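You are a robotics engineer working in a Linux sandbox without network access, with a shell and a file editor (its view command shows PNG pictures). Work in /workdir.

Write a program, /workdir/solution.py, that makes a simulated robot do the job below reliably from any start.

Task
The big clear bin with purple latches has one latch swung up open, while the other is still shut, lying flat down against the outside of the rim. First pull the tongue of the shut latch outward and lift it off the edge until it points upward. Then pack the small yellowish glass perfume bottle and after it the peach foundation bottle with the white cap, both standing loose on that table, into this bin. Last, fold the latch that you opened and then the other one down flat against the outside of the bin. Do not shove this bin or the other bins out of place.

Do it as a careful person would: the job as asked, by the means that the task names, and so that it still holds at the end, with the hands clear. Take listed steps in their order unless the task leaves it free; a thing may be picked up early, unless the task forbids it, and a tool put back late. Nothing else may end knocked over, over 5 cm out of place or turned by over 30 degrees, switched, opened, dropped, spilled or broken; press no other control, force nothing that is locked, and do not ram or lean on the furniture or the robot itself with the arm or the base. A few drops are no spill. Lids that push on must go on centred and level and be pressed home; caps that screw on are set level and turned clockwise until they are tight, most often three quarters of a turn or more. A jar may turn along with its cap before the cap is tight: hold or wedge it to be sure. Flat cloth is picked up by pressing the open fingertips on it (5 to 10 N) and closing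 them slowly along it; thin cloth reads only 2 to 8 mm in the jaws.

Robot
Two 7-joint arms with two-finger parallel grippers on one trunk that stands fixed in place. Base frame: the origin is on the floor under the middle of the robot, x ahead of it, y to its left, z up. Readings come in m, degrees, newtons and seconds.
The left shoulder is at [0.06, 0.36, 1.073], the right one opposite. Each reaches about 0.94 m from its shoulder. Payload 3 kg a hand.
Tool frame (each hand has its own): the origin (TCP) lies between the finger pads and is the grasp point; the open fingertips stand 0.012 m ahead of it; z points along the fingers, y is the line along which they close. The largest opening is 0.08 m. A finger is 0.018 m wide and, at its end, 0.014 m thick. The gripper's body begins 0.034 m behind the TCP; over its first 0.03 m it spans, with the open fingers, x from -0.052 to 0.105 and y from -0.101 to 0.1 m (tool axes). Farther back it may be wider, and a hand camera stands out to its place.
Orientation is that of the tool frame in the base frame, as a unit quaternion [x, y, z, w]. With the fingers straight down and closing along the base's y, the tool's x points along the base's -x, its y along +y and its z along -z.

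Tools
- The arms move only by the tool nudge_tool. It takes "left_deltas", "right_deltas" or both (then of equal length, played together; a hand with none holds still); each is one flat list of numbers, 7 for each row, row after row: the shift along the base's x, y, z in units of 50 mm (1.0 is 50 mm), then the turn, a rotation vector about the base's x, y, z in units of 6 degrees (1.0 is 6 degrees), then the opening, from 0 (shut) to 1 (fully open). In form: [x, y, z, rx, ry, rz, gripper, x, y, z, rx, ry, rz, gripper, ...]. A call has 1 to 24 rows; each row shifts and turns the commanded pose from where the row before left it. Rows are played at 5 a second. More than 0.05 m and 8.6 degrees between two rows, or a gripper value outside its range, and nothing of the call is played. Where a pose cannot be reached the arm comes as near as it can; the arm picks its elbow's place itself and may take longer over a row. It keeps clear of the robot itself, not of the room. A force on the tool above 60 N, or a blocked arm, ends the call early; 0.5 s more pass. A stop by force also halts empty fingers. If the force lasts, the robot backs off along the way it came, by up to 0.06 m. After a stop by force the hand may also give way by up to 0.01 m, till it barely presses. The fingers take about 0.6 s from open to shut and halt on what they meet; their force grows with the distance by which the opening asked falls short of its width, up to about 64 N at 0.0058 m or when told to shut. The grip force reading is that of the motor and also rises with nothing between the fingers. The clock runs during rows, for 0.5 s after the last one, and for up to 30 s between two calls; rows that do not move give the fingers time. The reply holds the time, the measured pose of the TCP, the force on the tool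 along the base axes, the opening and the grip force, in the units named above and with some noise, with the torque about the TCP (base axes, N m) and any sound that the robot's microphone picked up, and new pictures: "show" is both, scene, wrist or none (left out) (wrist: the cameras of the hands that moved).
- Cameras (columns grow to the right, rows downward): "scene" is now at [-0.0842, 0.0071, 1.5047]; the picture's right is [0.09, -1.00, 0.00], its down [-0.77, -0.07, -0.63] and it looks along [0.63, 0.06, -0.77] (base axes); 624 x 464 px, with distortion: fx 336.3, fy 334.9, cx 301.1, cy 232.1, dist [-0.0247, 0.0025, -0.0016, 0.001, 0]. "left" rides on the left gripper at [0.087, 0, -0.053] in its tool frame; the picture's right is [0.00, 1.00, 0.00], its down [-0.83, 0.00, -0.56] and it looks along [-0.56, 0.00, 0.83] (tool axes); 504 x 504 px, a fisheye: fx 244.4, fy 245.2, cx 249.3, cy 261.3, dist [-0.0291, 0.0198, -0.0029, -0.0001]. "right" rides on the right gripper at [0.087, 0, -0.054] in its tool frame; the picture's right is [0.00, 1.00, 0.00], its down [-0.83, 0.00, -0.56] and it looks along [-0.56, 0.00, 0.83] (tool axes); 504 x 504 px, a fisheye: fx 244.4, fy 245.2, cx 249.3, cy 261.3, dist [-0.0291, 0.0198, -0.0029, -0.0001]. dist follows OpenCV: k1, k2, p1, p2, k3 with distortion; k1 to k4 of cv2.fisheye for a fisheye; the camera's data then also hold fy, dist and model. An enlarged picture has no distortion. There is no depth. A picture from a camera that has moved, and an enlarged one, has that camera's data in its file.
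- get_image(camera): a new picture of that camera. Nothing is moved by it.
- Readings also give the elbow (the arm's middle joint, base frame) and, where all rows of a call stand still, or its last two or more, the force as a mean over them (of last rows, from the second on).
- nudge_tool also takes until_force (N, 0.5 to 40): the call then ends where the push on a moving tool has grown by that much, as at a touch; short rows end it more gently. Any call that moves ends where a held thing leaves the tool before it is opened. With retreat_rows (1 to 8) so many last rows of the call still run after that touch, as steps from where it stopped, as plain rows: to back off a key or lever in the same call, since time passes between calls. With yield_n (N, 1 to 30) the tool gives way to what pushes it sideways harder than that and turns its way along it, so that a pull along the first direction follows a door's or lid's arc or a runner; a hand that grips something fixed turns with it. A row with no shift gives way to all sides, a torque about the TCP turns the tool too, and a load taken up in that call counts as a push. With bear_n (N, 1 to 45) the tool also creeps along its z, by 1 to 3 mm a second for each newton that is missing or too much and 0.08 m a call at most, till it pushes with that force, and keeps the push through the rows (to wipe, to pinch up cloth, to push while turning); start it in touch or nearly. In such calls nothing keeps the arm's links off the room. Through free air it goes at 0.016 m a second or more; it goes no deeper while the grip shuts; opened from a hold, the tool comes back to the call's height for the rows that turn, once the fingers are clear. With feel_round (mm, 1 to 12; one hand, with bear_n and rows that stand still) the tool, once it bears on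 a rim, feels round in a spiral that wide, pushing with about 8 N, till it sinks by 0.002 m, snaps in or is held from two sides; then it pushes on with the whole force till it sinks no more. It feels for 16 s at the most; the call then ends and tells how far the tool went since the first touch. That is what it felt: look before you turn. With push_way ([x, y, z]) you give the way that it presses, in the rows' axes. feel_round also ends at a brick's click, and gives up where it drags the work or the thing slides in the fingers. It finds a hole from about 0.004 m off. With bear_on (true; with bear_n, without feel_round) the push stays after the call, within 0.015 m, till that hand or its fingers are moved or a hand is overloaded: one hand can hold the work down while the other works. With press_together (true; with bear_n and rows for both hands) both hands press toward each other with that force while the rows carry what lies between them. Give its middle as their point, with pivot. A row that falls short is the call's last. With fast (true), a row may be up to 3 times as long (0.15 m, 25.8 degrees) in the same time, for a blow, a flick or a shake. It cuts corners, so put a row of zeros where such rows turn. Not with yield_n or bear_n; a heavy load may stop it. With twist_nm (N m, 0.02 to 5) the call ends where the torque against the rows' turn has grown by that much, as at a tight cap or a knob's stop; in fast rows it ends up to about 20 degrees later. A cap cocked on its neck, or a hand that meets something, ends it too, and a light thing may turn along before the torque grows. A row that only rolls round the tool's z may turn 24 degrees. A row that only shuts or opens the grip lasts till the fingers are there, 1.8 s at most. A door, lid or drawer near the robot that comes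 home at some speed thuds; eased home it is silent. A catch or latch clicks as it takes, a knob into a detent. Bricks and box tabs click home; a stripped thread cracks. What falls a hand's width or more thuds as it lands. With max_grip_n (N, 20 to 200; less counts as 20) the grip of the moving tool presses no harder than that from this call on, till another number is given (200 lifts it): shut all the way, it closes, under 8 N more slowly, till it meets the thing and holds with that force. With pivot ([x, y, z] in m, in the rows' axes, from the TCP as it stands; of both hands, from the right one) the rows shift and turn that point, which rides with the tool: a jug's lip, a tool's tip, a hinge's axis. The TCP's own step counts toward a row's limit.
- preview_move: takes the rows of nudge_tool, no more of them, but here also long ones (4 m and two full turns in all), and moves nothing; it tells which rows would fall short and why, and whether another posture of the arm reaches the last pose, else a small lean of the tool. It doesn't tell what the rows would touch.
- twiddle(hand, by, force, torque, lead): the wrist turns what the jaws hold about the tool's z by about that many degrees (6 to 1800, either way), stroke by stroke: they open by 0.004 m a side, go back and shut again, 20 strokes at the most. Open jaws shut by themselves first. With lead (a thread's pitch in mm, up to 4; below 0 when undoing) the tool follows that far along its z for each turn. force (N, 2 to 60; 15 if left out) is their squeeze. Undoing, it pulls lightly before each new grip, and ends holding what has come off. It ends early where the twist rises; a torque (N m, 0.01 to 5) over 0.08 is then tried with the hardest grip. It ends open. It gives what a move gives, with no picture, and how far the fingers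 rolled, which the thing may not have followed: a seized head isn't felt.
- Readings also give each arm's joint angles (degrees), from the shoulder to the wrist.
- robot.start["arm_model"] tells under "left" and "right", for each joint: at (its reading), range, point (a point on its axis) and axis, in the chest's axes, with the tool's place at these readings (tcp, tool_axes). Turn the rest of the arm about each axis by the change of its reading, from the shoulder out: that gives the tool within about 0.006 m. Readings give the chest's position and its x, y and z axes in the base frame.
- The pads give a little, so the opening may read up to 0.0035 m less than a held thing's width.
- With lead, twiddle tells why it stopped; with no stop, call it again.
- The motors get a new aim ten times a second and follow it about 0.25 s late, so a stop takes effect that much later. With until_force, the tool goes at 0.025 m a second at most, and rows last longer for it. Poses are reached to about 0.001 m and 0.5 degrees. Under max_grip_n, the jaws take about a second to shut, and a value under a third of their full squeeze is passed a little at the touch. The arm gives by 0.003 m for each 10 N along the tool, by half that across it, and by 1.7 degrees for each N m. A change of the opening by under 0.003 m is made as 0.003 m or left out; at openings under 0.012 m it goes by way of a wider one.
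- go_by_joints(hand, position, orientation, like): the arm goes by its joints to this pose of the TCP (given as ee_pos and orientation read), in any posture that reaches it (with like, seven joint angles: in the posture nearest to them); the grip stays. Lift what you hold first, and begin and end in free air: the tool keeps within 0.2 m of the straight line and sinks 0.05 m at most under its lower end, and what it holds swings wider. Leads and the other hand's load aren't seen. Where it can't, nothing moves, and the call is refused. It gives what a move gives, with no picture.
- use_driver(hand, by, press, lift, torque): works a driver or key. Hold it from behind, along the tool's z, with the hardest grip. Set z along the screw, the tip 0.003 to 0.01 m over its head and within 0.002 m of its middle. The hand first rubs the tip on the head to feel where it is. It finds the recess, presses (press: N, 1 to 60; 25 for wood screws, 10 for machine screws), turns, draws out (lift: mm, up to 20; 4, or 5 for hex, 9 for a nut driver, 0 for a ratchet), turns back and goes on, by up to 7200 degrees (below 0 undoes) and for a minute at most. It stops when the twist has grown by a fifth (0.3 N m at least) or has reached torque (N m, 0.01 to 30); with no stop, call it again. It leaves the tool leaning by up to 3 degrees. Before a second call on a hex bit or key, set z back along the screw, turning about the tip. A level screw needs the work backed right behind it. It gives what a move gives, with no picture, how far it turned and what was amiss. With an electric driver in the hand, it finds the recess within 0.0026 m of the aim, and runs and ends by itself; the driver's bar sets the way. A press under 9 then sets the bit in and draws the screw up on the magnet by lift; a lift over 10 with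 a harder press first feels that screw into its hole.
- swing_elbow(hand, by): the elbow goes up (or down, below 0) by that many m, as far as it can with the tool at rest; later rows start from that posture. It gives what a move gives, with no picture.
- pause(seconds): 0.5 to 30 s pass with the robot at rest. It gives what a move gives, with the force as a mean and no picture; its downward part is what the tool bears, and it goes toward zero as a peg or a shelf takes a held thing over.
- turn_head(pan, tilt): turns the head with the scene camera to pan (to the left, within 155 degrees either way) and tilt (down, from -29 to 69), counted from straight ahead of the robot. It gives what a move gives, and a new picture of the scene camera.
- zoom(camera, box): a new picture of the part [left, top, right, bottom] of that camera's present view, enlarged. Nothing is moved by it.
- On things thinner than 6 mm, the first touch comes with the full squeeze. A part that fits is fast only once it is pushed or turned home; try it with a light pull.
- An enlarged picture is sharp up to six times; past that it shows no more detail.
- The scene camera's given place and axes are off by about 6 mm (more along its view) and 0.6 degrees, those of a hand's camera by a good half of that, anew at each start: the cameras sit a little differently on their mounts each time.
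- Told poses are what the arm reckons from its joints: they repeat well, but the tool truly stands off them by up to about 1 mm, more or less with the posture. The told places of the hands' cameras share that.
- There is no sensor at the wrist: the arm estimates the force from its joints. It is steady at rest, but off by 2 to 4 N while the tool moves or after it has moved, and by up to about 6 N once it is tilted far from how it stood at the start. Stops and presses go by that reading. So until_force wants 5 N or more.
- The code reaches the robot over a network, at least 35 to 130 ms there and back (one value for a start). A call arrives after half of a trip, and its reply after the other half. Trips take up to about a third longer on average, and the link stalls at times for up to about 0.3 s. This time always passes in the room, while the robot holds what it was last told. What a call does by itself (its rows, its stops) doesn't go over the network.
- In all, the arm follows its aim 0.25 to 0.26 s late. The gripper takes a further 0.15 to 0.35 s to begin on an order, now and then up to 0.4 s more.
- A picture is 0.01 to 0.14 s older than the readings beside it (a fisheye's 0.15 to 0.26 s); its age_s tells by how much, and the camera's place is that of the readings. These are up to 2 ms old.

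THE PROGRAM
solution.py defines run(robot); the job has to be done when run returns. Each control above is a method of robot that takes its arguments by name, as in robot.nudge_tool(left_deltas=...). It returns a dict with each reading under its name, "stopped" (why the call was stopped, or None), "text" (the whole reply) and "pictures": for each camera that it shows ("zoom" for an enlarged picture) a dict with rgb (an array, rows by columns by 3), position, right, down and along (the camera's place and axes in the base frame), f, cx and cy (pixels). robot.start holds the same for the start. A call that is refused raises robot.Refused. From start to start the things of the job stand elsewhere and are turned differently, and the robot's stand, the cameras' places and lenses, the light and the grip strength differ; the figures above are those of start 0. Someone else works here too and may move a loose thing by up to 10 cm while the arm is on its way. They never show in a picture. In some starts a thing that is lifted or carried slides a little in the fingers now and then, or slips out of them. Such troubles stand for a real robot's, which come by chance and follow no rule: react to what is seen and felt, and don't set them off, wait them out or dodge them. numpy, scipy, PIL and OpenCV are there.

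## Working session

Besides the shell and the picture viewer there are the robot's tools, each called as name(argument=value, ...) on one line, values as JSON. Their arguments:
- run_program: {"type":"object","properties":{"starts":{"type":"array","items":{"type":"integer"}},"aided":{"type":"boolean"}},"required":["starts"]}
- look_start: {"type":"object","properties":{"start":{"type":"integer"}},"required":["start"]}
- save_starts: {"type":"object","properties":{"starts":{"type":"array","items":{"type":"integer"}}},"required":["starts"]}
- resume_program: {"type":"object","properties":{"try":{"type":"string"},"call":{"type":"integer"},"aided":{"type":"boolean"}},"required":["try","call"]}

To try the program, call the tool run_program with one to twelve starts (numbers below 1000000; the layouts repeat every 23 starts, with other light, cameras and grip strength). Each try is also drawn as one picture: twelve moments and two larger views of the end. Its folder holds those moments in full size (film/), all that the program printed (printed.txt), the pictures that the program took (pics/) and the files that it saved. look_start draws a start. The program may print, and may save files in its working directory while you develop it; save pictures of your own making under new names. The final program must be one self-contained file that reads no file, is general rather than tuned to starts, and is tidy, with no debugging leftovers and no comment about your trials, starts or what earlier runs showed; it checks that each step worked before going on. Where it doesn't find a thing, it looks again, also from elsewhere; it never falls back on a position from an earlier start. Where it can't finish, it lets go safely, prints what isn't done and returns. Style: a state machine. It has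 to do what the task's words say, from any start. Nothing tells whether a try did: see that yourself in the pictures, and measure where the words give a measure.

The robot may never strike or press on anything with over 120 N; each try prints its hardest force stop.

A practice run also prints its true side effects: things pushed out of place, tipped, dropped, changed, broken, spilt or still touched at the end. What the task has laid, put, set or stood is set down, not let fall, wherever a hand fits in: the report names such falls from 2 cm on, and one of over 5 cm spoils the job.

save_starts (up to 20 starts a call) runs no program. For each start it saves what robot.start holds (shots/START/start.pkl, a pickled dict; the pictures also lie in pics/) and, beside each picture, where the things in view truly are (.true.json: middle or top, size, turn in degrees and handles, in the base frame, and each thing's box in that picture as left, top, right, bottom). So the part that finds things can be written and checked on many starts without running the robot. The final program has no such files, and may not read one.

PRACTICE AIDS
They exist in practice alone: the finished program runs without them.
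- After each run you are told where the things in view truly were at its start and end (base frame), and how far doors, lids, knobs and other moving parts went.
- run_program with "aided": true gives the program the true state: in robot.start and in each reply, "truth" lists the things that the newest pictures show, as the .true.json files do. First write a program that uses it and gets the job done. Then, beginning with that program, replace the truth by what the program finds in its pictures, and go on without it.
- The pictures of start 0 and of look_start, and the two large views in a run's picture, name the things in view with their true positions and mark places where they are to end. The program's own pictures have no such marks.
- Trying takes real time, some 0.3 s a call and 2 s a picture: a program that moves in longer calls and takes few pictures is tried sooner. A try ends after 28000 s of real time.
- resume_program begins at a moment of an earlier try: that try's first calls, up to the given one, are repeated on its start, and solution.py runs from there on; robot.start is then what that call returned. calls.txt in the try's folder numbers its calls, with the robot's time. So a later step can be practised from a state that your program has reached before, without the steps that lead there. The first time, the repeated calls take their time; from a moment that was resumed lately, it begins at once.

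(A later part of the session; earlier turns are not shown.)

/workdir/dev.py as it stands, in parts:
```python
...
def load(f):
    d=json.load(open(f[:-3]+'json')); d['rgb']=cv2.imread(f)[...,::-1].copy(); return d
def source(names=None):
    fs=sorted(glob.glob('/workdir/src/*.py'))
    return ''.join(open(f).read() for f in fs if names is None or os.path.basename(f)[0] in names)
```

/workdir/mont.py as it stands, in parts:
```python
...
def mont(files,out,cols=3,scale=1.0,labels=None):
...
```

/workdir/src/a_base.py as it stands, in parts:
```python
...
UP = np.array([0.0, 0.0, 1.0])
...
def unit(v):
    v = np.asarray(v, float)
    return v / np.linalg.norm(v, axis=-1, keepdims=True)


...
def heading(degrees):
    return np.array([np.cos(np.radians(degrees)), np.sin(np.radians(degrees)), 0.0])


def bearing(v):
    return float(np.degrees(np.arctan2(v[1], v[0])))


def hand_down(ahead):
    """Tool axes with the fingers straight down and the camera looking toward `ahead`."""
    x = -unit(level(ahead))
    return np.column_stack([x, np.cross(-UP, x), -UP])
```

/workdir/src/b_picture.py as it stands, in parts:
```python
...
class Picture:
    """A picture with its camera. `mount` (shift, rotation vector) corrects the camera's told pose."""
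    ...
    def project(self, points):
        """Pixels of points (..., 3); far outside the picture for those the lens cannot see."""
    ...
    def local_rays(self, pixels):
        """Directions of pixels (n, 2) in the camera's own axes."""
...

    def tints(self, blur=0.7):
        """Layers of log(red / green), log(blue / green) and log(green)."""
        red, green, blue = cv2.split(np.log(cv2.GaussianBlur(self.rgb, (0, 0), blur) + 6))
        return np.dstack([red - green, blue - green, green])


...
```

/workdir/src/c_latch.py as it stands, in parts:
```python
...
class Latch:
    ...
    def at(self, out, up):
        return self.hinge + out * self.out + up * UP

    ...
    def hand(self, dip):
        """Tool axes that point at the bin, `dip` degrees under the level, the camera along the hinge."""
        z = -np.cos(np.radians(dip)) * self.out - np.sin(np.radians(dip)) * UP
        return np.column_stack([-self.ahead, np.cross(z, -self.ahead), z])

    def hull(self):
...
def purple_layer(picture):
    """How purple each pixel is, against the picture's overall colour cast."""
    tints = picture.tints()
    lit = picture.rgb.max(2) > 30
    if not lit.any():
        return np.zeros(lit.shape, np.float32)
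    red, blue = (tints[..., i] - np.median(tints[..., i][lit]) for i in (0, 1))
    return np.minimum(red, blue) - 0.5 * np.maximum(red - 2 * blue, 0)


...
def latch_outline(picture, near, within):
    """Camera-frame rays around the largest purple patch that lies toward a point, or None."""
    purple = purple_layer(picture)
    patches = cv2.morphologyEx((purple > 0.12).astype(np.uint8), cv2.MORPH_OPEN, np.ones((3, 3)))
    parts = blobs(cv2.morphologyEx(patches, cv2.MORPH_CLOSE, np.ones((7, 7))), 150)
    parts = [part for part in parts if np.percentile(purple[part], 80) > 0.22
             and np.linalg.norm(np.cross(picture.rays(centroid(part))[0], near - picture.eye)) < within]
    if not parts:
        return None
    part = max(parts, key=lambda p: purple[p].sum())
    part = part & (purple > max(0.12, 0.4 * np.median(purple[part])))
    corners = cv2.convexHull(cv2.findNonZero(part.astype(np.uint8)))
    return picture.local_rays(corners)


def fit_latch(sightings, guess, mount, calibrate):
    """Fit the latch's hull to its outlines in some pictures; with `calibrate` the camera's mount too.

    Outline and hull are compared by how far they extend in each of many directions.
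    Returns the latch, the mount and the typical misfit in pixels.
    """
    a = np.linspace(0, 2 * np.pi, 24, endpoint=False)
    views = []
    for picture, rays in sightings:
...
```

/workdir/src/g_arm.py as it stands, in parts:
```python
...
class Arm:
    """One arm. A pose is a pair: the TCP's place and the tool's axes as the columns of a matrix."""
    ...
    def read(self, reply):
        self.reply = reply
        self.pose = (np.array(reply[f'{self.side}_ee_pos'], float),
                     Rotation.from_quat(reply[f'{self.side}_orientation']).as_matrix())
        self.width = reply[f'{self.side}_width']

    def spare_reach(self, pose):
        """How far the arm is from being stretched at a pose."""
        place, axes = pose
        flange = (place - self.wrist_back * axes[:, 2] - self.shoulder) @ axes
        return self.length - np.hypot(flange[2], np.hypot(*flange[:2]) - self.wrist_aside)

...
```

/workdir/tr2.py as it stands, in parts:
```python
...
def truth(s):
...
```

```bash
cd /workdir && cat src/g_arm.py e8.py dev.py tr2.py t_fit.py; cat mont.py; ls runs
```

```text
# ---------------------------------------------------------------- moving an arm

class Arm:
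    """One arm. A pose is a pair: the TCP's place and the tool's axes as the columns of a matrix."""

    ROWS_PER_CALL = 24

    def __init__(self, robot, side):
        self.robot, self.side = robot, side
        self.mount = np.zeros(6)
        self.read(robot.start)
        self.aim = self.pose
        self.opening = min(self.width, MAX_OPENING)

        model = robot.start['arm_model'][side]
        joints, finger_axis = np.array(model['point']), np.array(model['tool_axes'][2])
        chest = np.array(robot.start['chest position'])
        self.shoulder = chest + joints[0] @ np.array(robot.start['chest axes'])
        self.length = np.linalg.norm(joints[3] - joints[0]) + np.linalg.norm(joints[5] - joints[3])
        wrist_to_tcp = np.array(model['tcp']) - joints[5]
        self.wrist_back = wrist_to_tcp @ finger_axis
        self.wrist_aside = np.linalg.norm(np.cross(wrist_to_tcp, finger_axis))

    def read(self, reply):
        self.reply = reply
        self.pose = (np.array(reply[f'{self.side}_ee_pos'], float),
                     Rotation.from_quat(reply[f'{self.side}_orientation']).as_matrix())
        self.width = reply[f'{self.side}_width']

    def spare_reach(self, pose):
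        """How far the arm is from being stretched at a pose."""
        place, axes = pose
        flange = (place - self.wrist_back * axes[:, 2] - self.shoulder) @ axes
        return self.length - np.hypot(flange[2], np.hypot(*flange[:2]) - self.wrist_aside)

    def reaches(self, poses):
        return all(self.spare_reach(pose) > 0.016 for pose in poses)

    def rows(self, poses, step, swing):
        rows, (place, axes) = [], self.aim
        for next_place, next_axes in poses:
            shift = next_place - place
            spin = Rotation.from_matrix(next_axes @ axes.T).as_rotvec(degrees=True)
            count = int(np.ceil(max(np.linalg.norm(shift) / step, np.linalg.norm(spin) / swing, 1e-6)))
            rows += [[*shift / count / 0.05, *spin / count / 6, self.opening / MAX_OPENING]] * count
            place, axes = next_place, next_axes
        return rows

    def deltas(self, rows):
        return {f'{self.side}_deltas': [float(value) for row in rows for value in row]}

    def can_follow(self, poses):
        if not self.reaches(poses):
            return False
        try:
            reply = self.robot.preview_move(**self.deltas(self.rows(poses, 0.15, 45)))
        except self.robot.Refused:
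            return False
        return 'fall short' not in reply['text']

    def follow(self, poses, step=0.04, swing=8.0, settle=0, **options):
        """Go through the poses. False if the move was stopped or fell short."""
        rows = self.rows(poses, step, swing) + [[0] * 6 + [self.opening / MAX_OPENING]] * settle
        for first in range(0, len(rows), self.ROWS_PER_CALL):
            self.read(self.robot.nudge_tool(**self.deltas(rows[first:first + self.ROWS_PER_CALL]), **options))
            if self.reply['stopped'] or 'out of reach' in self.reply['text']:
                self.aim = self.pose
                return False
        self.aim = poses[-1]
        return True

    def go(self, *poses, **options):
        """Go through poses in free air."""
        if not self.follow(poses, **options):
            raise Trouble(f'the {self.side} hand did not get through: {self.reply["stopped"] or "out of reach"}')

    def shifted(self, by):
        return self.aim[0] + by, self.aim[1]

    def jaws(self, opening, **options):
        self.opening = float(np.clip(opening, 0, MAX_OPENING))
        self.follow([self.aim], settle=2, **options)

    def look(self):
        return Picture(self.robot.get_image(camera=self.side)['pictures'][self.side], self.mount)

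import pickle
def run(robot):
    T=robot.start['truth']
    Ls=sorted([t for t in T if 'latch' in t['name']],key=lambda t:t['now'])
    a,b=[np.array(t['pivot']) for t in Ls]; v=unit(b-a); u=np.cross(v,UP); tab=a[2]-0.177
    A={s:Arm(robot,s) for s in ['left','right']}
    log=[]
    def shot(arm,tag):
        d=robot.get_image(camera=arm.side); log.append((arm.side,tag,d['pictures'][arm.side],d['truth'],arm.pose))
    def park(arm): arm.go((np.array([0.3,0.62*np.sign(arm.shoulder[1]),1.22]),hand_down([1,0,0])))
    def try_go(arm,poses):
        if arm.can_follow(poses): return arm.follow(poses,settle=2)
        print('cannot',arm.side,np.round(poses[-1][0],3),round(arm.spare_reach(poses[-1]),3)); return False
    for side,L in [('left',Latch(b,v,180)),('right',Latch(a,-v,0))]:
        arm=A[side]; park(A['left' if side=='right' else 'right'])
        for dip,sw in [(90,35),(90,-35),(60,-30),(60,0),(60,30),(30,25),(30,-25)]:
            R=turn(UP,sw)@L.hand(dip); p=L.hinge-0.075*R[:,2]+0.06*np.cos(np.radians(dip))*UP
            if try_go(arm,[(p,R)]): shot(arm,('latch',dip,sw))
        arm.go(arm.shifted(0.08*UP))
    arm=A['right']
    for w,uu in [(0.12,-0.1),(0.36,-0.1)]:
        p=a-w*v+uu*u; p[2]=tab+0.36
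        if try_go(arm,[(p,hand_down(u))]): shot(arm,('table',w))
    for n,top in [('perfume',0.09),('foundation',0.118)]:
        c=np.array([t for t in robot.get_image(camera='right')['truth']+T if n in t['name']][0]['centre'])
        for h,yaw in [(0.25,0),(0.25,40)]:
            R=hand_down(turn(UP,yaw)@u)
            if try_go(arm,[(np.array([c[0],c[1],tab+h]),R)]): shot(arm,('bottle',n,h,yaw))
    arm.go(arm.shifted(0.08*UP))
    c=(a+b)/2
    arm=min(A.values(),key=lambda m:np.linalg.norm(m.shoulder-c))
    if arm.side=='left': park(A['right'])
    for uu,vv in [(0.0,-0.03),(0.0,0.08)]:
        if try_go(arm,[(c+uu*u+vv*v+0.1*UP,hand_down(u))]): shot(arm,('bin',vv))
    pickle.dump((T,log),open('views.pkl','wb'))
import json,glob,pickle,time,os,sys
import numpy as np, cv2
np.set_printoptions(precision=2,suppress=True,linewidth=200)
def load(f):
    d=json.load(open(f[:-3]+'json')); d['rgb']=cv2.imread(f)[...,::-1].copy(); return d
def source(names=None):
    fs=sorted(glob.glob('/workdir/src/*.py'))
    return ''.join(open(f).read() for f in fs if names is None or os.path.basename(f)[0] in names)
import json,pickle,numpy as np
def truth(s):
    T={}
    for c in ['scene','left','right']:
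        d=json.load(open(f'shots/{s}/pics/000_{c}.true.json'))
        for t in d['things']: T[(t['name'],tuple(t['centre']))]=t
    T=list(T.values())
    L=sorted([t for t in T if 'latch' in t['name']],key=lambda t:t['now'])
    a=np.array(L[0]['pivot']);b=np.array(L[1]['pivot']); v=(b-a)/np.linalg.norm(b-a); u=np.cross(v,[0,0,1])
    return T,a,b,u,v
if __name__=='__main__':
  for s in range(23):
    T,a,b,u,v=truth(s)
    o=f'{s:2d} a={a} yaw={np.degrees(np.arctan2(u[1],u[0])):5.1f} '
    for n in ['perfume','foundation']:
        t=[t for t in T if n in t['name']][0]; d=np.array(t['centre'])-a
        o+=f' {n[:4]} u={d@u:6.3f} w={-d@v:5.3f}'
    c=(a+b)/2
    print(o)
    for t in T:
        if 'brow kit' in t['name'] and 'bin' not in t['name'] and s<23:
            d=np.array(t['centre'])-c; print('       ',t['name'],np.round([d@u,d@v,d[2]+0.177],3),round(t['yaw']-np.degrees(np.arctan2(u[1],u[0]))))
from dev import *
exec(source('abc'))
def go(files,a,o,ang):
    g=Latch(np.array(a)+[-0.02,0.008,0.012],heading(bearing(o)+4),None)
    S=[]
    for f in files:
        p=Picture(load(f)); r=latch_outline(p,g.hinge,0.08)
        print(f,None if r is None else len(r))
        if r is not None: S.append((p,r))
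    t=time.time(); L,m,e=fit_latch(S,g,np.zeros(6),True)
    print((L.hinge-a)*1000,bearing(L.out)-bearing(o),L.angle,m[:3]*1000,np.degrees(m[3:]),e,time.time()-t)
R='runs/003_start0/pics/'
go([R+'003_right.png',R+'007_right.png',R+'010_right.png'],[0.701,-0.128,0.913],[-0.026,-1,0],0)
go([R+'016_left.png',R+'019_left.png'],[0.711,0.248,0.913],[0.026,1,0],180)
R='runs/007_start3/pics/'
go([R+'003_right.png',R+'006_right.png'],[0.719,0.103,0.910],[0,-1,0],0)
go([R+'037_right.png'],[0.719,0.103,0.910],[0,-1,0],48)
import sys,cv2,numpy as np
def mont(files,out,cols=3,scale=1.0,labels=None):
    ims=[cv2.imread(f) if isinstance(f,str) else f for f in files]
    h=max(i.shape[0] for i in ims); w=max(i.shape[1] for i in ims)
    rows=(len(ims)+cols-1)//cols
    M=np.zeros((rows*h,cols*w,3),np.uint8)
    for k,i in enumerate(ims):
        i=i.copy()
        lab=labels[k] if labels else (files[k][-28:] if isinstance(files[k],str) else str(k))
        cv2.putText(i,str(lab),(3,14),0,0.45,(0,255,255),1)
        M[k//cols*h:k//cols*h+i.shape[0],k%cols*w:k%cols*w+i.shape[1]]=i
    if scale!=1: M=cv2.resize(M,None,fx=scale,fy=scale,interpolation=cv2.INTER_AREA if scale<1 else cv2.INTER_CUBIC)
    cv2.imwrite(out,M)
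if __name__=='__main__':
    mont(sys.argv[4:],sys.argv[1],int(sys.argv[2]),float(sys.argv[3]))
003_start0
004_start3
005_start3
006_start3
007_start3
008_start3
009_start3
010_start1
010_start12
010_start13
010_start15
010_start18
010_start19
010_start2
010_start22
010_start5
010_start7
```

```bash
cd /workdir && cat > t_fit2.py <<'EOF'
from dev import *
exec(source('abc'))
rng=np.random.default_rng(0)
for s in [1,2,5,7,12,13,15,18,19,22]:
    T,log=pickle.load(open(f'runs/010_start{s}/views.pkl','rb'))
    Ls=sorted([t for t in T if 'latch' in t['name']],key=lambda t:t['now'])
    a,b=[np.array(t['pivot']) for t in Ls]; v=unit(b-a)
    for side,h,o,ang in [('left',b,v,Ls[1]['now']),('right',a,-v,Ls[0]['now'])]:
        g=Latch(h+rng.normal(0,0.01,3),heading(bearing(o)+4),None)
        S=[];tags=[]
        for sd,tag,d,tr,pose in log:
            if sd==side and tag[0]=='latch':
                p=Picture(d); r=latch_outline(p,g.hinge,0.08)
                if r is not None: S.append((p,r)); tags.append(tag[1:])
                else: print('none',tag)
        if not S: continue
        t=time.time(); L,m,e=fit_latch(S,g,np.zeros(6),True)
        d=(L.hinge-h)*1000
        print(s,side,len(S),'out/along/up',np.array([d@o,d@np.cross(o,UP),d[2]]),'yaw %.1f ang %.1f/%.1f'%((bearing(L.out)-bearing(o)),L.angle,ang),m[:3]*1000,np.degrees(m[3:]),'%.2f %.1fs'%(e,time.time()-t))
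print(Ls)
EOF
python3 t_fit2.py
```

```text
1 left 6 out/along/up [ 0.32 -0.53 -0.39] yaw -1.0 ang 179.8/180.0 [-2.92 -0.04  3.74] [-0.07 -0.01  0.54] 0.61 0.1s
1 right 3 out/along/up [-2.56  0.4   0.49] yaw 0.3 ang -2.0/0.0 [ 4.08 -2.    2.48] [ 0.03  0.04 -0.02] 0.61 0.1s
2 right 7 out/along/up [-0.04 -0.5  -0.87] yaw 1.2 ang 2.7/0.0 [0.75 1.97 3.9 ] [ 0.17 -0.16 -1.32] 0.91 0.1s
5 left 6 out/along/up [-0.14 -0.95  0.15] yaw -0.8 ang 179.5/180.0 [-4.08  1.2  -4.88] [-0.12  0.    0.95] 0.63 0.1s
5 right 3 out/along/up [-2.17  2.49 -1.09] yaw 0.4 ang -1.4/0.0 [2.3  1.63 3.66] [-0.04  0.02  0.01] 0.39 0.1s
7 left 6 out/along/up [-1.06 -1.75 -0.48] yaw -0.4 ang 180.2/180.0 [  2.22   0.5  -11.78] [-0.11  0.11  0.16] 0.49 0.1s
7 right 3 out/along/up [-1.73  1.99 -0.66] yaw -0.1 ang -1.1/0.0 [ 0.27 -1.99 -0.54] [-0.01 -0.01 -0.  ] 0.60 0.1s
12 left 5 out/along/up [ 0.16 -0.43 -0.54] yaw -0.4 ang 180.8/180.0 [-3.5  -1.46 -5.76] [-0.17 -0.04  0.27] 0.59 0.1s
12 right 3 out/along/up [ 0.47  0.28 -0.51] yaw 0.1 ang -1.4/0.0 [3.77 1.2  2.39] [-0.04  0.05 -0.08] 0.53 0.1s
13 left 7 out/along/up [-0.67 -0.9  -0.9 ] yaw -0.5 ang 179.8/180.0 [-2.09  2.08 -6.98] [-0.16  0.1   0.05] 0.48 0.1s
13 right 3 out/along/up [-1.8   1.55 -0.81] yaw 0.1 ang 0.2/0.0 [ -1.21   0.29 -10.62] [-0.05 -0.09 -0.01] 0.65 0.1s
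15 left 6 out/along/up [-0.71 -1.17 -0.34] yaw -0.1 ang 179.8/180.0 [ 1.37  1.42 -7.33] [0.01 0.07 0.15] 0.50 0.1s
15 right 7 out/along/up [-0.11 -0.4   0.55] yaw 1.6 ang 2.3/0.0 [ 1.16 -0.45  3.54] [-0.02 -0.18 -0.68] 0.96 0.1s
18 left 6 out/along/up [-0.61 -1.04 -0.92] yaw -0.6 ang 179.3/180.0 [ 1.11  2.02 -9.77] [-0.03  0.12  0.32] 0.65 0.1s
18 right 3 out/along/up [-1.82  0.26  0.76] yaw -0.1 ang 0.7/0.0 [ 5.35  0.57 -3.36] [-0.05  0.05 -0.25] 0.62 0.1s
19 left 6 out/along/up [ 0.76 -0.77 -0.95] yaw -1.1 ang 180.2/180.0 [ 3.87  1.49 -3.14] [-0.1   0.16  1.  ] 0.58 0.1s
19 right 7 out/along/up [-0.42 -0.18 -0.91] yaw 0.8 ang 3.2/0.0 [2.28 3.6  7.47] [ 0.02  0.02 -1.16] 0.79 0.1s
22 left 6 out/along/up [-0.07 -1.44  0.1 ] yaw -0.5 ang 179.4/180.0 [-2.37 -0.79  2.03] [0.07 0.33 0.12] 0.62 0.1s
22 right 7 out/along/up [-0.19 -0.16  0.52] yaw 0.9 ang 2.9/0.0 [5.3  2.59 4.56] [ 0.02 -0.07 -0.94] 0.94 0.1s
[{'name': 'purple bin latch', 'centre': [0.603, 0.075, 0.914], 'handles': [[0.603, 0.075, 0.903]], 'moves': 'turns', 'axis': [-0.98, 0.19, 0.0], 'pivot': [0.603, 0.075, 0.923], 'now': 0.0, 'shut_open': [0.0, 180.0]}, {'name': 'purple bin latch', 'centre': [0.674, 0.445, 0.931], 'handles': [[0.674, 0.445, 0.943]], 'moves': 'turns', 'axis': [0.98, -0.19, 0.0], 'pivot': [0.674, 0.445, 0.923], 'now': 180.0, 'shut_open': [0.0, 180.0]}]
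```

```bash
cd /workdir && cat > t_show.py <<'EOF'
from dev import *
from mont import mont
s=int(sys.argv[1]); kind=sys.argv[2].split(','); side=sys.argv[3] if len(sys.argv)>3 else None
T,log=pickle.load(open(f'runs/010_start{s}/views.pkl','rb'))
L=[l for l in log if l[1][0] in kind and (side is None or l[0]==side)]
mont([l[2]['rgb'][...,::-1].copy() for l in L],'v/a.png',4,0.8,[str(l[:2]) for l in L])
EOF
python3 t_show.py 15 latch right
```

```text
(no output)
```

View /workdir/v/a.png

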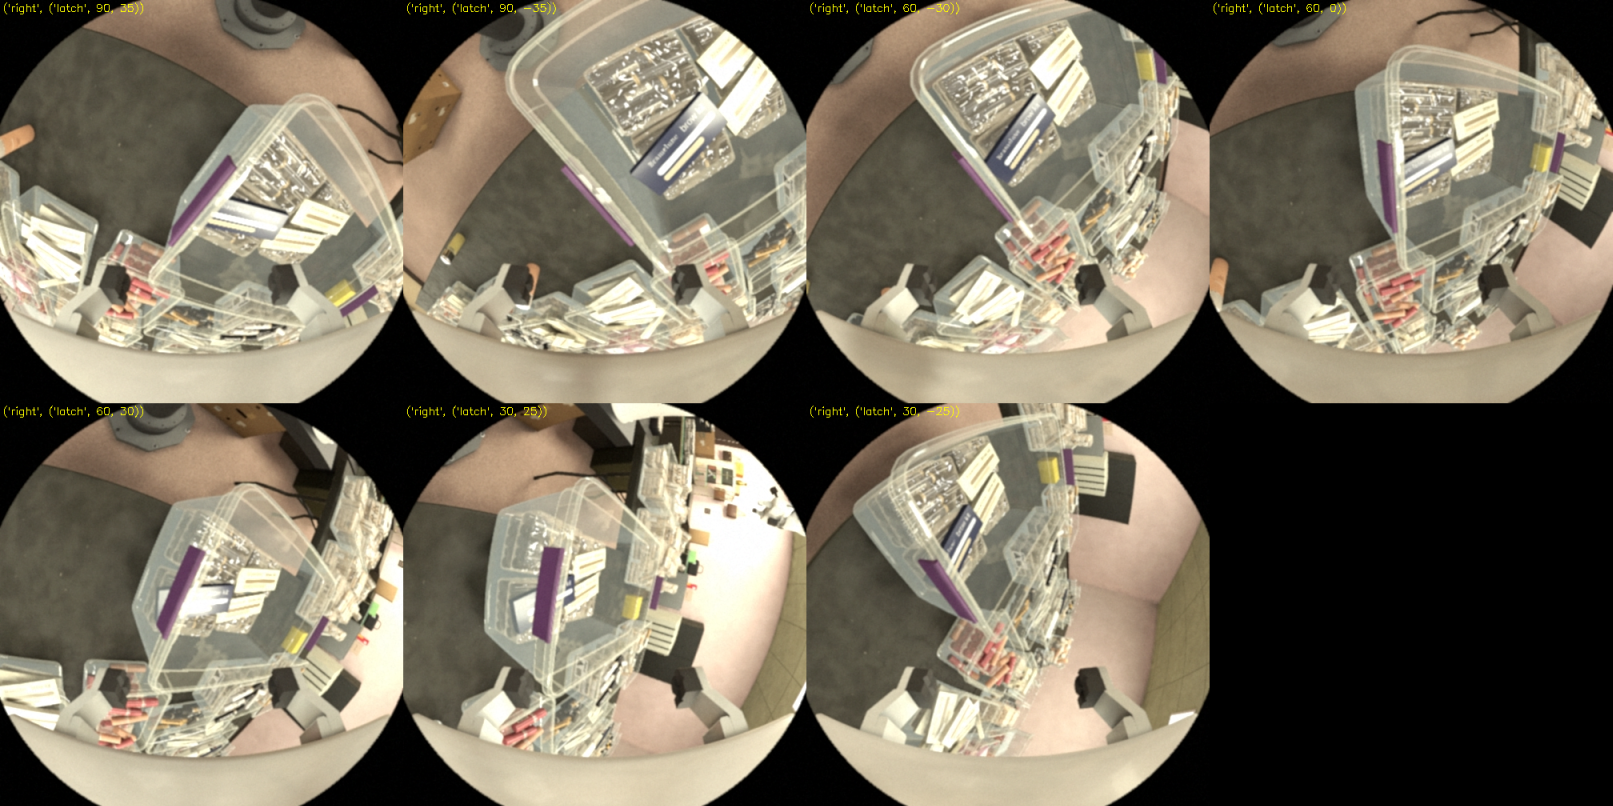

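```bash
cd /workdir && cat > t_ov.py <<'EOF'
from dev import *
from mont import mont
exec(source('abc'))
s=int(sys.argv[1])
T,log=pickle.load(open(f'runs/010_start{s}/views.pkl','rb'))
Ls=sorted([t for t in T if 'latch' in t['name']],key=lambda t:t['now'])
a,b=[np.array(t['pivot']) for t in Ls]; v=unit(b-a)
ims=[];labs=[]
for side,h,o,ang in [('right',a,-v,0),('left',b,v,180)]:
    g=Latch(h,o,ang); S=[];tags=[]
    for sd,tag,d,tr,pose in log:
        if sd==side and tag[0]=='latch':
            p=Picture(d); S.append((p,latch_outline(p,h,0.08))); tags.append((tag,d))
    L,m,e=fit_latch(S,g,np.zeros(6),True)
    for (tag,d),(p0,r) in zip(tags,S):
        p=Picture(d,m); px=p.project(L.hull()); c=px.mean(0).astype(int); k=3; H=65
        im=cv2.resize(d['rgb'][c[1]-H:c[1]+H,c[0]-H:c[0]+H,::-1],None,fx=k,fy=k,interpolation=cv2.INTER_CUBIC)
        f=lambda q:((q-c+H+0.5)*k).astype(np.int32)
        cv2.polylines(im,[cv2.convexHull(f(px))],True,(0,255,0),1)
        for q in f(p.project(p.eye+r@p.axes.T)): cv2.circle(im,tuple(map(int,q)),1,(0,0,255),-1)
        ims.append(im); labs.append(side+str(tag[1:]))
mont(ims[:12],'v/a.png',4,1,labs)
EOF
python3 t_ov.py 15
```

```text
(no output)
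```

View /workdir/v/a.png

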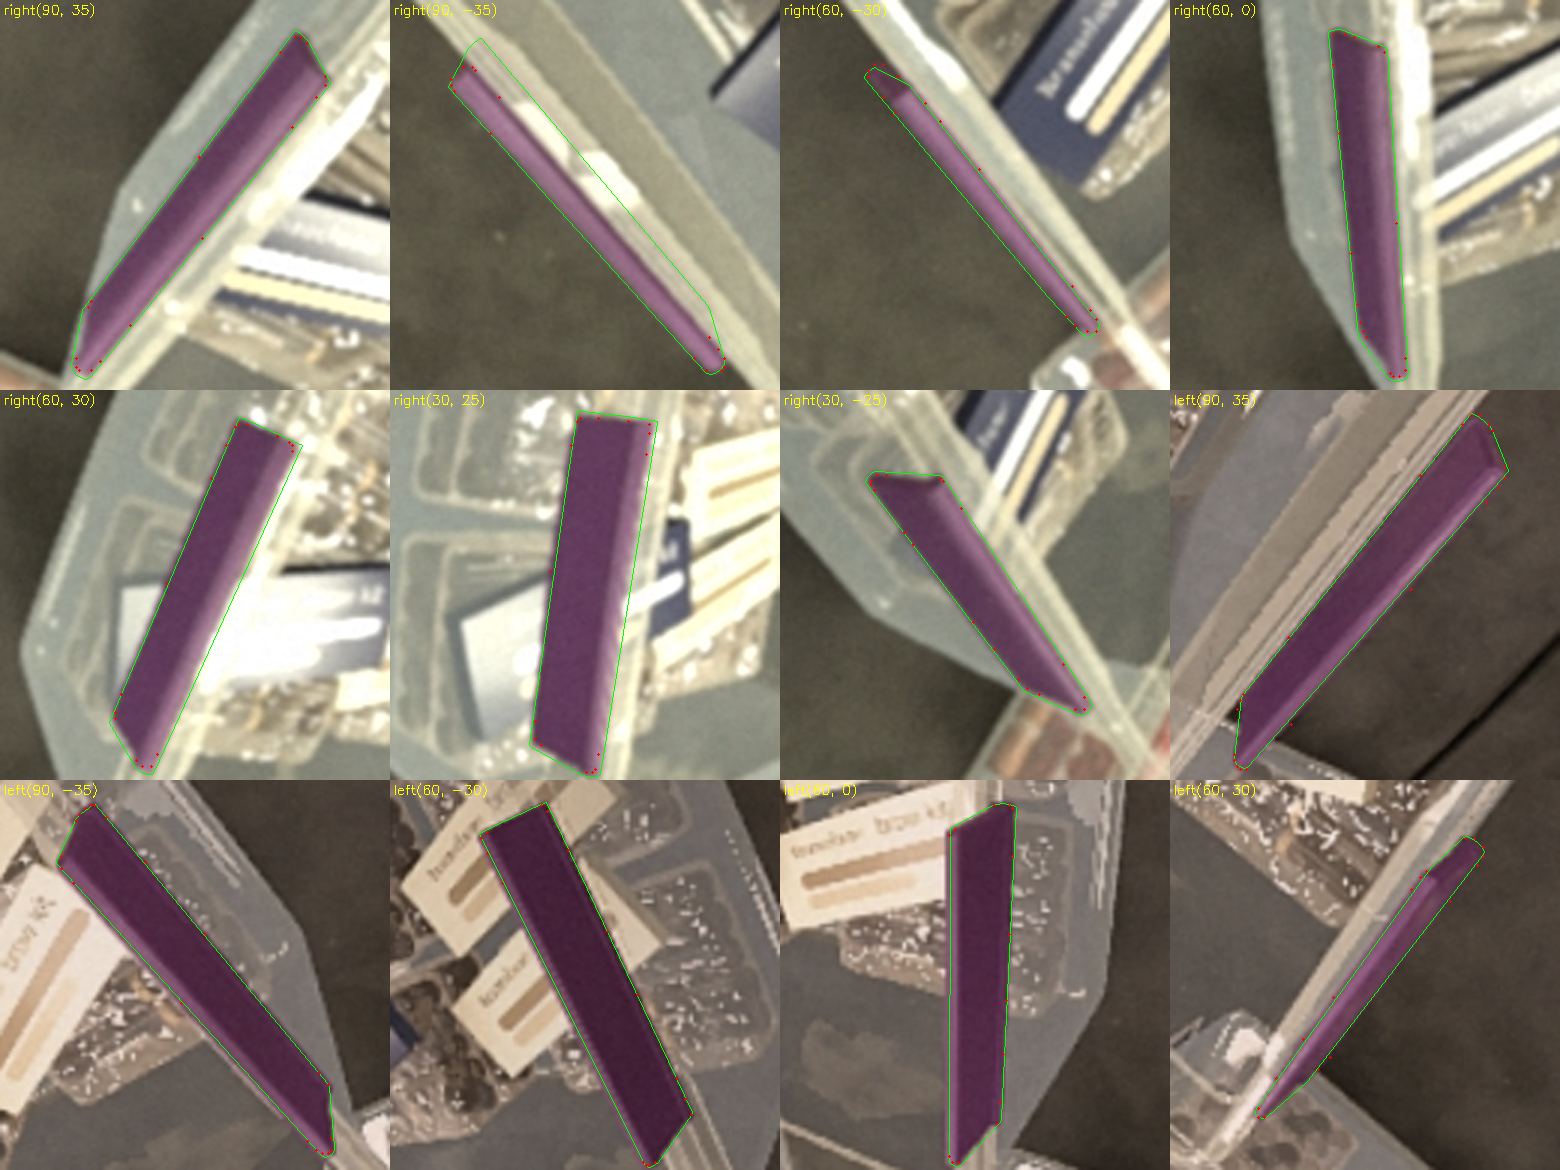

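```bash
cd /workdir && python3 - <<'EOF'
import re
p='src/c_latch.py'; s=open(p).read()
old=s[s.index("    part = max(parts, key=lambda p: purple[p].sum())"):s.index("def fit_latch")]
new='''    part = max(parts, key=lambda p: purple[p].sum())
    red, green, blue = cv2.split(cv2.GaussianBlur(picture.rgb, (0, 0), 0.8) / picture.cast())
    chroma = (red + blue) / 2 - green
    chroma *= cv2.dilate(part.astype(np.uint8), np.ones((3, 3))) / np.median(chroma[part])
    fine = cv2.resize(chroma, None, fx=3, fy=3) > 0.5
    fine = cv2.morphologyEx(fine.astype(np.uint8), cv2.MORPH_OPEN, np.ones((5, 5)))
    if not fine.any():
        return None
    return picture.local_rays((cv2.convexHull(cv2.findNonZero(fine)) - 1) / 3)


'''
s=s.replace(old,new)
old=s[s.index("    tints = picture.tints()\n    lit"):s.index("    return np.minimum(red, blue)")]
new='''    tints, cast = picture.tints(), np.log(picture.cast())
    red, blue = tints[..., 0] - cast[0], tints[..., 1] - cast[2]
'''
s=s.replace(old,new)
open(p,'w').write(s)
p='src/b_picture.py'; s=open(p).read()
s=s.replace('''    def tints(self, blur=0.7):''','''    def cast(self):
        """The typical red, green and blue of the picture, as shares of its green."""
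        pixels = self.rgb[::4, ::4].reshape(-1, 3) + 6
        pixels = pixels[pixels.max(1) >= min(36, pixels.max())]
        return np.median(pixels / pixels[:, 1:2], axis=0)

    def tints(self, blur=0.7):''')
open(p,'w').write(s)
s=open('t_fit2.py').read()
s=s.replace("if sd==side and tag[0]=='latch':","if sd==side and tag[0]=='latch' and not (side=='right' and tag[1:]==(90,-35)):").replace("print(Ls)","")
open('t_fit2.py','w').write(s)
EOF
python3 t_fit2.py
```

```text
1 left 6 out/along/up [ 0.44 -0.1   0.12] yaw -0.8 ang 180.6/180.0 [-2.76  0.16  4.53] [-0.11 -0.05  0.29] 0.45 0.1s
1 right 3 out/along/up [-1.76 -0.84  0.63] yaw 0.1 ang 0.6/0.0 [ 2.87 -1.18  4.83] [ 0.01  0.07 -0.11] 0.31 0.1s
2 right 6 out/along/up [ 0.01 -0.74 -1.39] yaw 0.6 ang -0.8/0.0 [0.54 1.85 2.15] [-0.06 -0.01 -0.56] 0.46 0.1s
5 left 6 out/along/up [ 0.04 -0.36  1.08] yaw -0.3 ang 180.5/180.0 [-3.9   1.5  -3.69] [-0.21 -0.03  0.49] 0.47 0.1s
5 right 3 out/along/up [-1.74  1.82 -0.92] yaw 0.1 ang 0.5/0.0 [1.41 1.86 5.64] [-0.06  0.04  0.03] 0.25 0.1s
7 left 6 out/along/up [-0.79 -1.48 -0.22] yaw -0.3 ang 181.0/180.0 [  2.63   0.36 -11.86] [-0.22  0.05  0.07] 0.42 0.1s
7 right 3 out/along/up [-1.15  0.77 -1.41] yaw -0.2 ang 0.5/0.0 [-0.57 -1.55  0.73] [-0.01 -0.01 -0.02] 0.30 0.1s
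12 left 5 out/along/up [ 0.43  0.01 -0.02] yaw -0.2 ang 181.2/180.0 [-3.15 -1.15 -5.44] [-0.19 -0.09  0.16] 0.45 0.1s
12 right 3 out/along/up [ 1.04 -0.96 -0.67] yaw -0.2 ang 1.3/0.0 [2.33 1.5  5.06] [-0.05  0.09 -0.15] 0.34 0.1s
13 left 7 out/along/up [-0.2  -0.48 -0.6 ] yaw -0.4 ang 181.0/180.0 [-1.52  2.13 -7.41] [-0.21  0.04  0.01] 0.40 0.1s
13 right 3 out/along/up [-0.55 -0.46 -1.56] yaw -0.0 ang 0.4/0.0 [-2.45  1.21 -8.46] [-0.1  -0.07 -0.04] 0.44 0.1s
15 left 6 out/along/up [-0.69 -0.86  0.16] yaw -0.0 ang 180.5/180.0 [ 1.48  1.61 -7.03] [0.01 0.03 0.03] 0.34 0.1s
15 right 6 out/along/up [-0.16 -0.98 -0.15] yaw 1.1 ang -0.5/0.0 [ 0.6  -0.11  1.82] [-0.11 -0.03 -0.15] 0.42 0.1s
18 left 6 out/along/up [-0.01 -0.43 -0.86] yaw -0.6 ang 180.8/180.0 [ 1.72  2.03 -8.98] [-0.08  0.08  0.62] 0.45 0.1s
18 right 3 out/along/up [-0.84 -0.47  0.63] yaw -0.0 ang 1.4/0.0 [ 4.31  0.86 -2.14] [-0.05  0.09 -0.41] 0.45 0.1s
19 left 6 out/along/up [ 0.9  -0.35 -0.39] yaw -0.5 ang 181.3/180.0 [ 4.43  1.62 -2.85] [-0.17  0.03  0.44] 0.49 0.1s
19 right 6 out/along/up [-0.36 -0.21 -0.98] yaw 0.3 ang 0.5/0.0 [2.39 3.89 5.75] [-0.11  0.11 -0.35] 0.37 0.1s
22 left 6 out/along/up [ 0.25 -1.    0.59] yaw -0.3 ang 180.4/180.0 [-1.62 -0.65  2.82] [0.01 0.14 0.06] 0.46 0.1s
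22 right 6 out/along/up [-0.17 -0.49 -0.31] yaw 0.5 ang -0.0/0.0 [4.88 2.68 2.68] [-0.11  0.08 -0.44] 0.41 0.1s
```

```bash
cd /workdir && cat e5.py | head -60; python3 t_show.py 15 latch,bin left; python3 - <<'EOF'
import pickle,numpy as np
T,log=pickle.load(open('/workdir/runs/010_start15/views.pkl','rb'))
seen={}
for l in log:
    for t in l[3]: seen[t['name']]=t
for n,t in seen.items(): print(n,t.get('centre'),t.get('size'))
EOF
```

```text
def run(robot):
    a,b,u,v=binframe(robot)
    Rr=Arm(robot,'right'); Ll=Arm(robot,'left')
    rel=lambda p:np.round(1000*np.array([(p-a)@u,(p-a)@v,(p-a)[2]]),1)
    P=lambda q:a+0.001*(q[0]*v+q[1]*UP)
    def ori(al):
        al=np.radians(al); return frame(np.cos(al)*v-np.sin(al)*UP,np.sin(al)*v+np.cos(al)*UP)
    p,Q=cam_pose(a-0.33*u-0.005*v,a-0.005*v,up=-UP)
    al0=20; dep=5.5
    r=np.radians(al0); tipplane=22.3*np.sin(r)+dep
    U=np.array([(tipplane+3*np.sin(r))/np.cos(r),3.0])
    def pinch(phi):
        f=np.radians(phi); T=22.3*np.array([-np.sin(f),-np.cos(f)]); d=U-T; L=np.linalg.norm(d)
        al=np.arctan2(d[0],d[1])-np.arcsin(dep/L); z=np.array([np.cos(al),-np.sin(al)]); y=np.array([np.sin(al),np.cos(al)])
        w=np.sqrt(L*L-dep*dep)
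        return P(U-y*w/2-12*z),ori(np.degrees(al)),w
    p0,R0,w=pinch(0); print(U,w,rel(p0))
    Rr.go(p0-0.06*R0[:,2]+0.08*UP,R0,grip=0.55)
    Rr.go(p0-0.04*R0[:,2],R0,hold=2); Rr.pic()
    Rr.go(p0,R0,step=0.01,hold=2); Rr.say(); cam=Rr.pic(); zoom_at(robot,'right',cam,a-0.01*UP-0.01*u,70)
    Rr.jaws(0,max_grip_n=40); Rr.say(); d=zoom_at(robot,'right',cam,a-0.01*UP-0.01*u,70); print(latches(d))
    for phi in [5,10,15,20,30,40,50]:
        p,R,w=pinch(phi)
        Rr.go(p,R,step=0.002,turn=2,hold=2); cam=Rr.pic(); d=zoom_at(robot,'right',cam,a-0.01*UP-0.01*u,70)
        print(phi,round(w,1),Rr.width,rel(Rr.p)-rel(p),Rr.f,Rr.last['right_ft_torque'],latches(d),Rr.last['stopped'],extra(Rr.last))
    Rr.jaws(0.05); d=zoom_at(robot,'right',cam,a-0.01*UP-0.01*u,70); print(latches(d))
    Rr.go(Rr.cp-0.06*Rr.cR[:,2]);d=robot.get_image(camera='right'); print(latches(d))
    # other latch: push outward
    D=frame(-UP,v)
    Ll.go(b+0.1*UP-0.03*v,D,grip=0); Ll.go(b+0.024*UP-0.02*v,D,hold=2); Ll.say()
    for s in [-16,-14,-12,-9,-6,-3,0,4]:
        Ll.go(b+0.024*UP+0.001*s*v,D,step=0.002,hold=2); d=robot.get_image(camera='left'); print(s,Ll.f,latches(d),extra(Ll.last))
    Ll.go(Ll.cp+0.1*UP)
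purple bin latch [0.685, 0.389, 0.928] None
slim perfume bottle [0.564, -0.407, 0.787] [0.037, 0.037, 0.09]
brow kit bin [0.67, 0.201, 0.832] [0.257, 0.37, 0.18]
peach foundation bottle [0.765, -0.323, 0.801] [0.035, 0.035, 0.118]
cream brow kit [0.635, 0.269, 0.788] [0.135, 0.052, 0.012]
mascara bag [0.717, 0.114, 0.764] [0.124, 0.096, 0.036]
silver mascara [0.971, 0.353, 0.863] [0.017, 0.017, 0.116]
black mascara [0.924, 0.444, 0.841] [0.017, 0.017, 0.116]
wand concealer bag [0.588, 0.695, 0.9] [0.102, 0.096, 0.036]
navy brow kit [0.693, 0.104, 0.824] [0.135, 0.052, 0.012]
lip balm bag [0.286, 0.644, 0.79] [0.09, 0.086, 0.04]
blush lip balm [0.917, 0.049, 0.835] [0.019, 0.019, 0.082]
peach lip balm [0.896, 0.045, 0.756] [0.019, 0.019, 0.082]
white brow kit [0.923, -0.178, 0.808] [0.135, 0.052, 0.012]
brick lipstick [0.778, -0.542, 0.817] [0.015, 0.015, 0.088]
lipstick bin [0.768, -0.547, 0.796] [0.143, 0.212, 0.108]
lipstick bag [0.773, -0.547, 0.794] [0.096, 0.099, 0.032]
```

View /workdir/v/a.png

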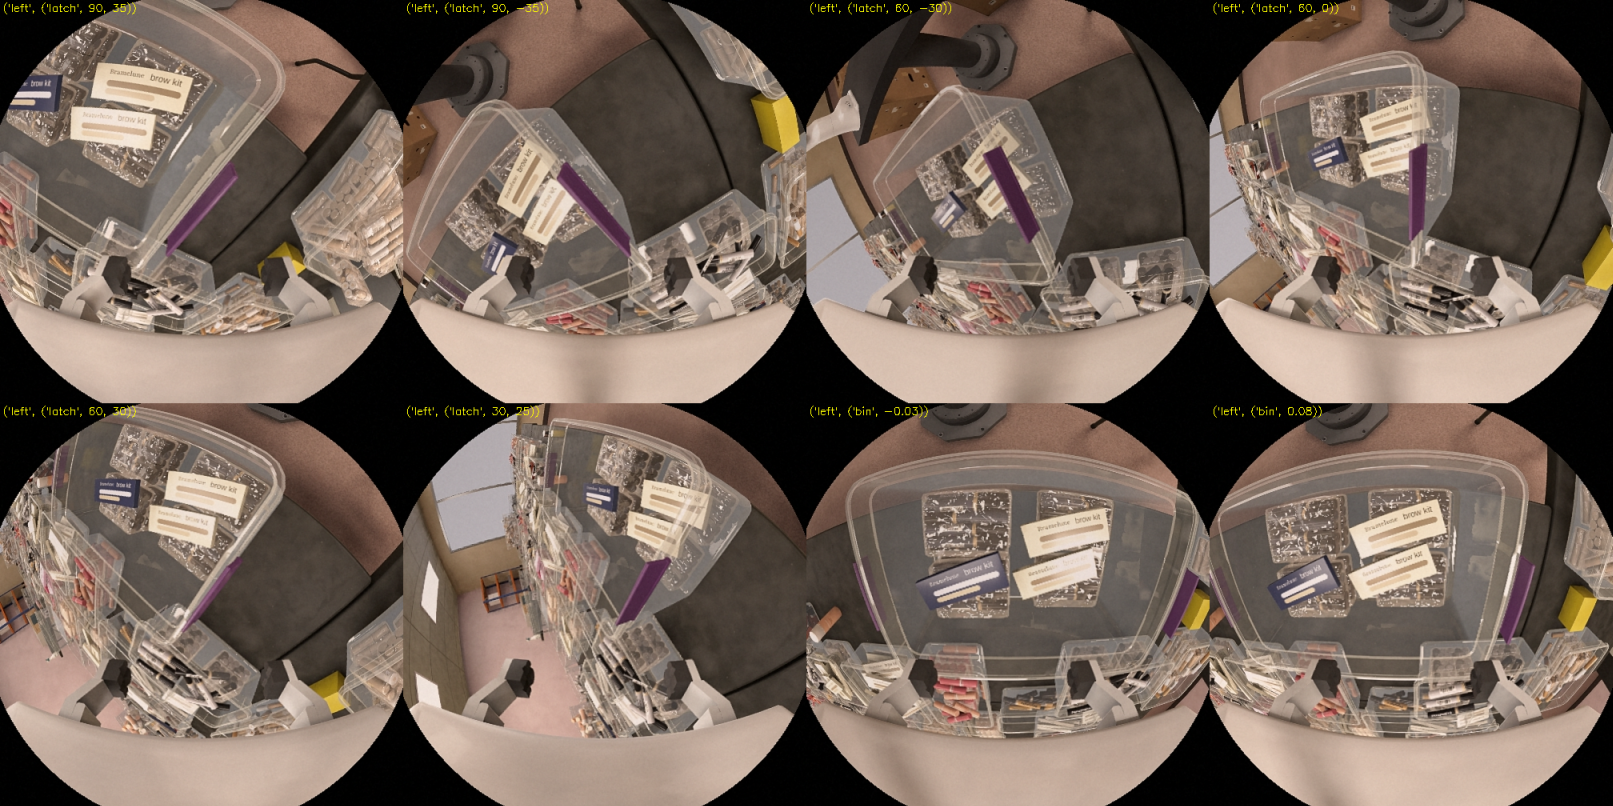

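```bash
cd /workdir && cat > t_reach.py <<'EOF'
from dev import *
from tr2 import truth
exec(source('abcg'))
class R: pass
for s in range(23):
    r=R(); r.start=pickle.load(open(f'shots/{s}/start.pkl','rb'))
    A={k:Arm(r,k) for k in ['left','right']}
    T,a,b,u,v=truth(s)
    La,Lb=Latch(a,-v,0),Latch(b,v,180)
    o=f'{s:2d} '
    for n,L in [('a',La),('b',Lb)]:
        for k in A:
            o+=f' {n}{k[0]} '+' '.join('%4.0f'%(1000*A[k].spare_reach((L.at(0.0,h),L.hand(d)))) for d,h in [(90,-0.014),(70,0),(20,-0.01)])+' |'
    for n,h in [('perfume',0.079),('foundation',0.103)]:
        c=np.array([t for t in T if n in t['name']][0]['centre']); c[2]=a[2]-0.177+h
        o+=f' {n[:4]} '+' '.join('%4.0f'%(1000*A[k].spare_reach((c,hand_down(u)))) for k in A)
    c=(a+b)/2+0.031*u+0.054*v+(0.131-0.177)*UP
    o+=' put '+' '.join('%4.0f'%(1000*A[k].spare_reach((c,hand_down(u)))) for k in A)
    print(o)
EOF
python3 t_reach.py
```

```text
 0  al    1  -45 -152 | ar  125  147  162 | bl  146  152  138 | br  -84 -139 -262 | perf -145  158 foun   -6  249 put   86  -20
 1  al   85   47  -43 | ar   18   49   84 | bl  167  158  118 | br -219 -276 -402 | perf  133  117 foun  -53  266 put  132 -146
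 2  al  -96 -112 -159 | ar  357  400  440 | bl -104 -123 -175 | br   56  -15 -168 | perf -335  307 foun -266  420 put -113  157
 3  al   99   69  -10 | ar    1   39   80 | bl  136  119   63 | br -261 -322 -456 | perf    3  182 foun -100  218 put  117 -180
 4  al  114   77  -16 | ar    7   39   72 | bl  189  177  130 | br -232 -290 -418 | perf   -3   90 foun -116   79 put  157 -159
 5  al  100   66  -19 | ar  -17   16   54 | bl  157  143   94 | br -262 -320 -448 | perf -153   67 foun -129   10 put  131 -187
 6  al   90   57  -26 | ar   49   86  126 | bl  144  130   80 | br -213 -275 -411 | perf  -15  295 foun  140  255 put  119 -131
 7  al  149  117   34 | ar  -14   23   64 | bl  185  165  104 | br -274 -335 -468 | perf   25   29 foun  -40  204 put  168 -194
 8  al  113   63  -51 | ar    5   25   39 | bl  258  260  234 | br -183 -233 -345 | perf -102  263 foun    5   66 put  201 -128
 9  al  137  111   41 | ar   25   69  121 | bl  145  121   57 | br -261 -326 -467 | perf -167  133 foun   30  153 put  138 -170
10  al  133   90  -14 | ar  112  145  177 | bl  235  228  186 | br -140 -200 -335 | perf  -46  134 foun  -94  279 put  194  -61
11  al   76   43  -37 | ar   46   83  125 | bl  128  114   66 | br -216 -277 -412 | perf -126  234 foun  -43   62 put  103 -134
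12  al   21  -12  -92 | ar   22   55   92 | bl   85   76   37 | br -222 -282 -410 | perf -218  228 foun -205  146 put   55 -147
13  al  123   84   -7 | ar   26   59   96 | bl  198  186  140 | br -219 -278 -407 | perf   57   55 foun  165  235 put  167 -143
14  al   98   63  -23 | ar   32   67  105 | bl  159  146   98 | br -222 -282 -415 | perf -228  183 foun  -72  144 put  131 -144
15  al  119   83   -4 | ar  104  143  186 | bl  180  166  117 | br -169 -233 -373 | perf -112  299 foun -175  101 put  153  -82
16  al  134  101   19 | ar    3   41   83 | bl  177  160  103 | br -256 -317 -450 | perf  -55  252 foun   47  283 put  157 -175
17  al   82   52  -23 | ar    7   45   87 | bl  117  100   45 | br -257 -319 -454 | perf   98  132 foun  -74  218 put   97 -175
18  al   96   64  -15 | ar   -3   34   75 | bl  142  126   75 | br -258 -318 -449 | perf -212   28 foun  -55  186 put  120 -179
19  al  158  131   58 | ar   84  130  183 | bl  166  141   73 | br -217 -285 -433 | perf  -84  217 foun  -67   16 put  159 -121
20  al   63   25  -66 | ar  104  138  174 | bl  150  143  107 | br -148 -209 -342 | perf -209   87 foun  -84  150 put  113  -68
21  al  180  151   77 | ar   62  107  161 | bl  192  167   99 | br -233 -299 -444 | perf  -98  197 foun  -25  329 put  185 -138
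22  al  192  166   96 | ar  110  161  217 | bl  186  157   83 | br -206 -276 -429 | perf   12  275 foun  -62  209 put  186 -103
```

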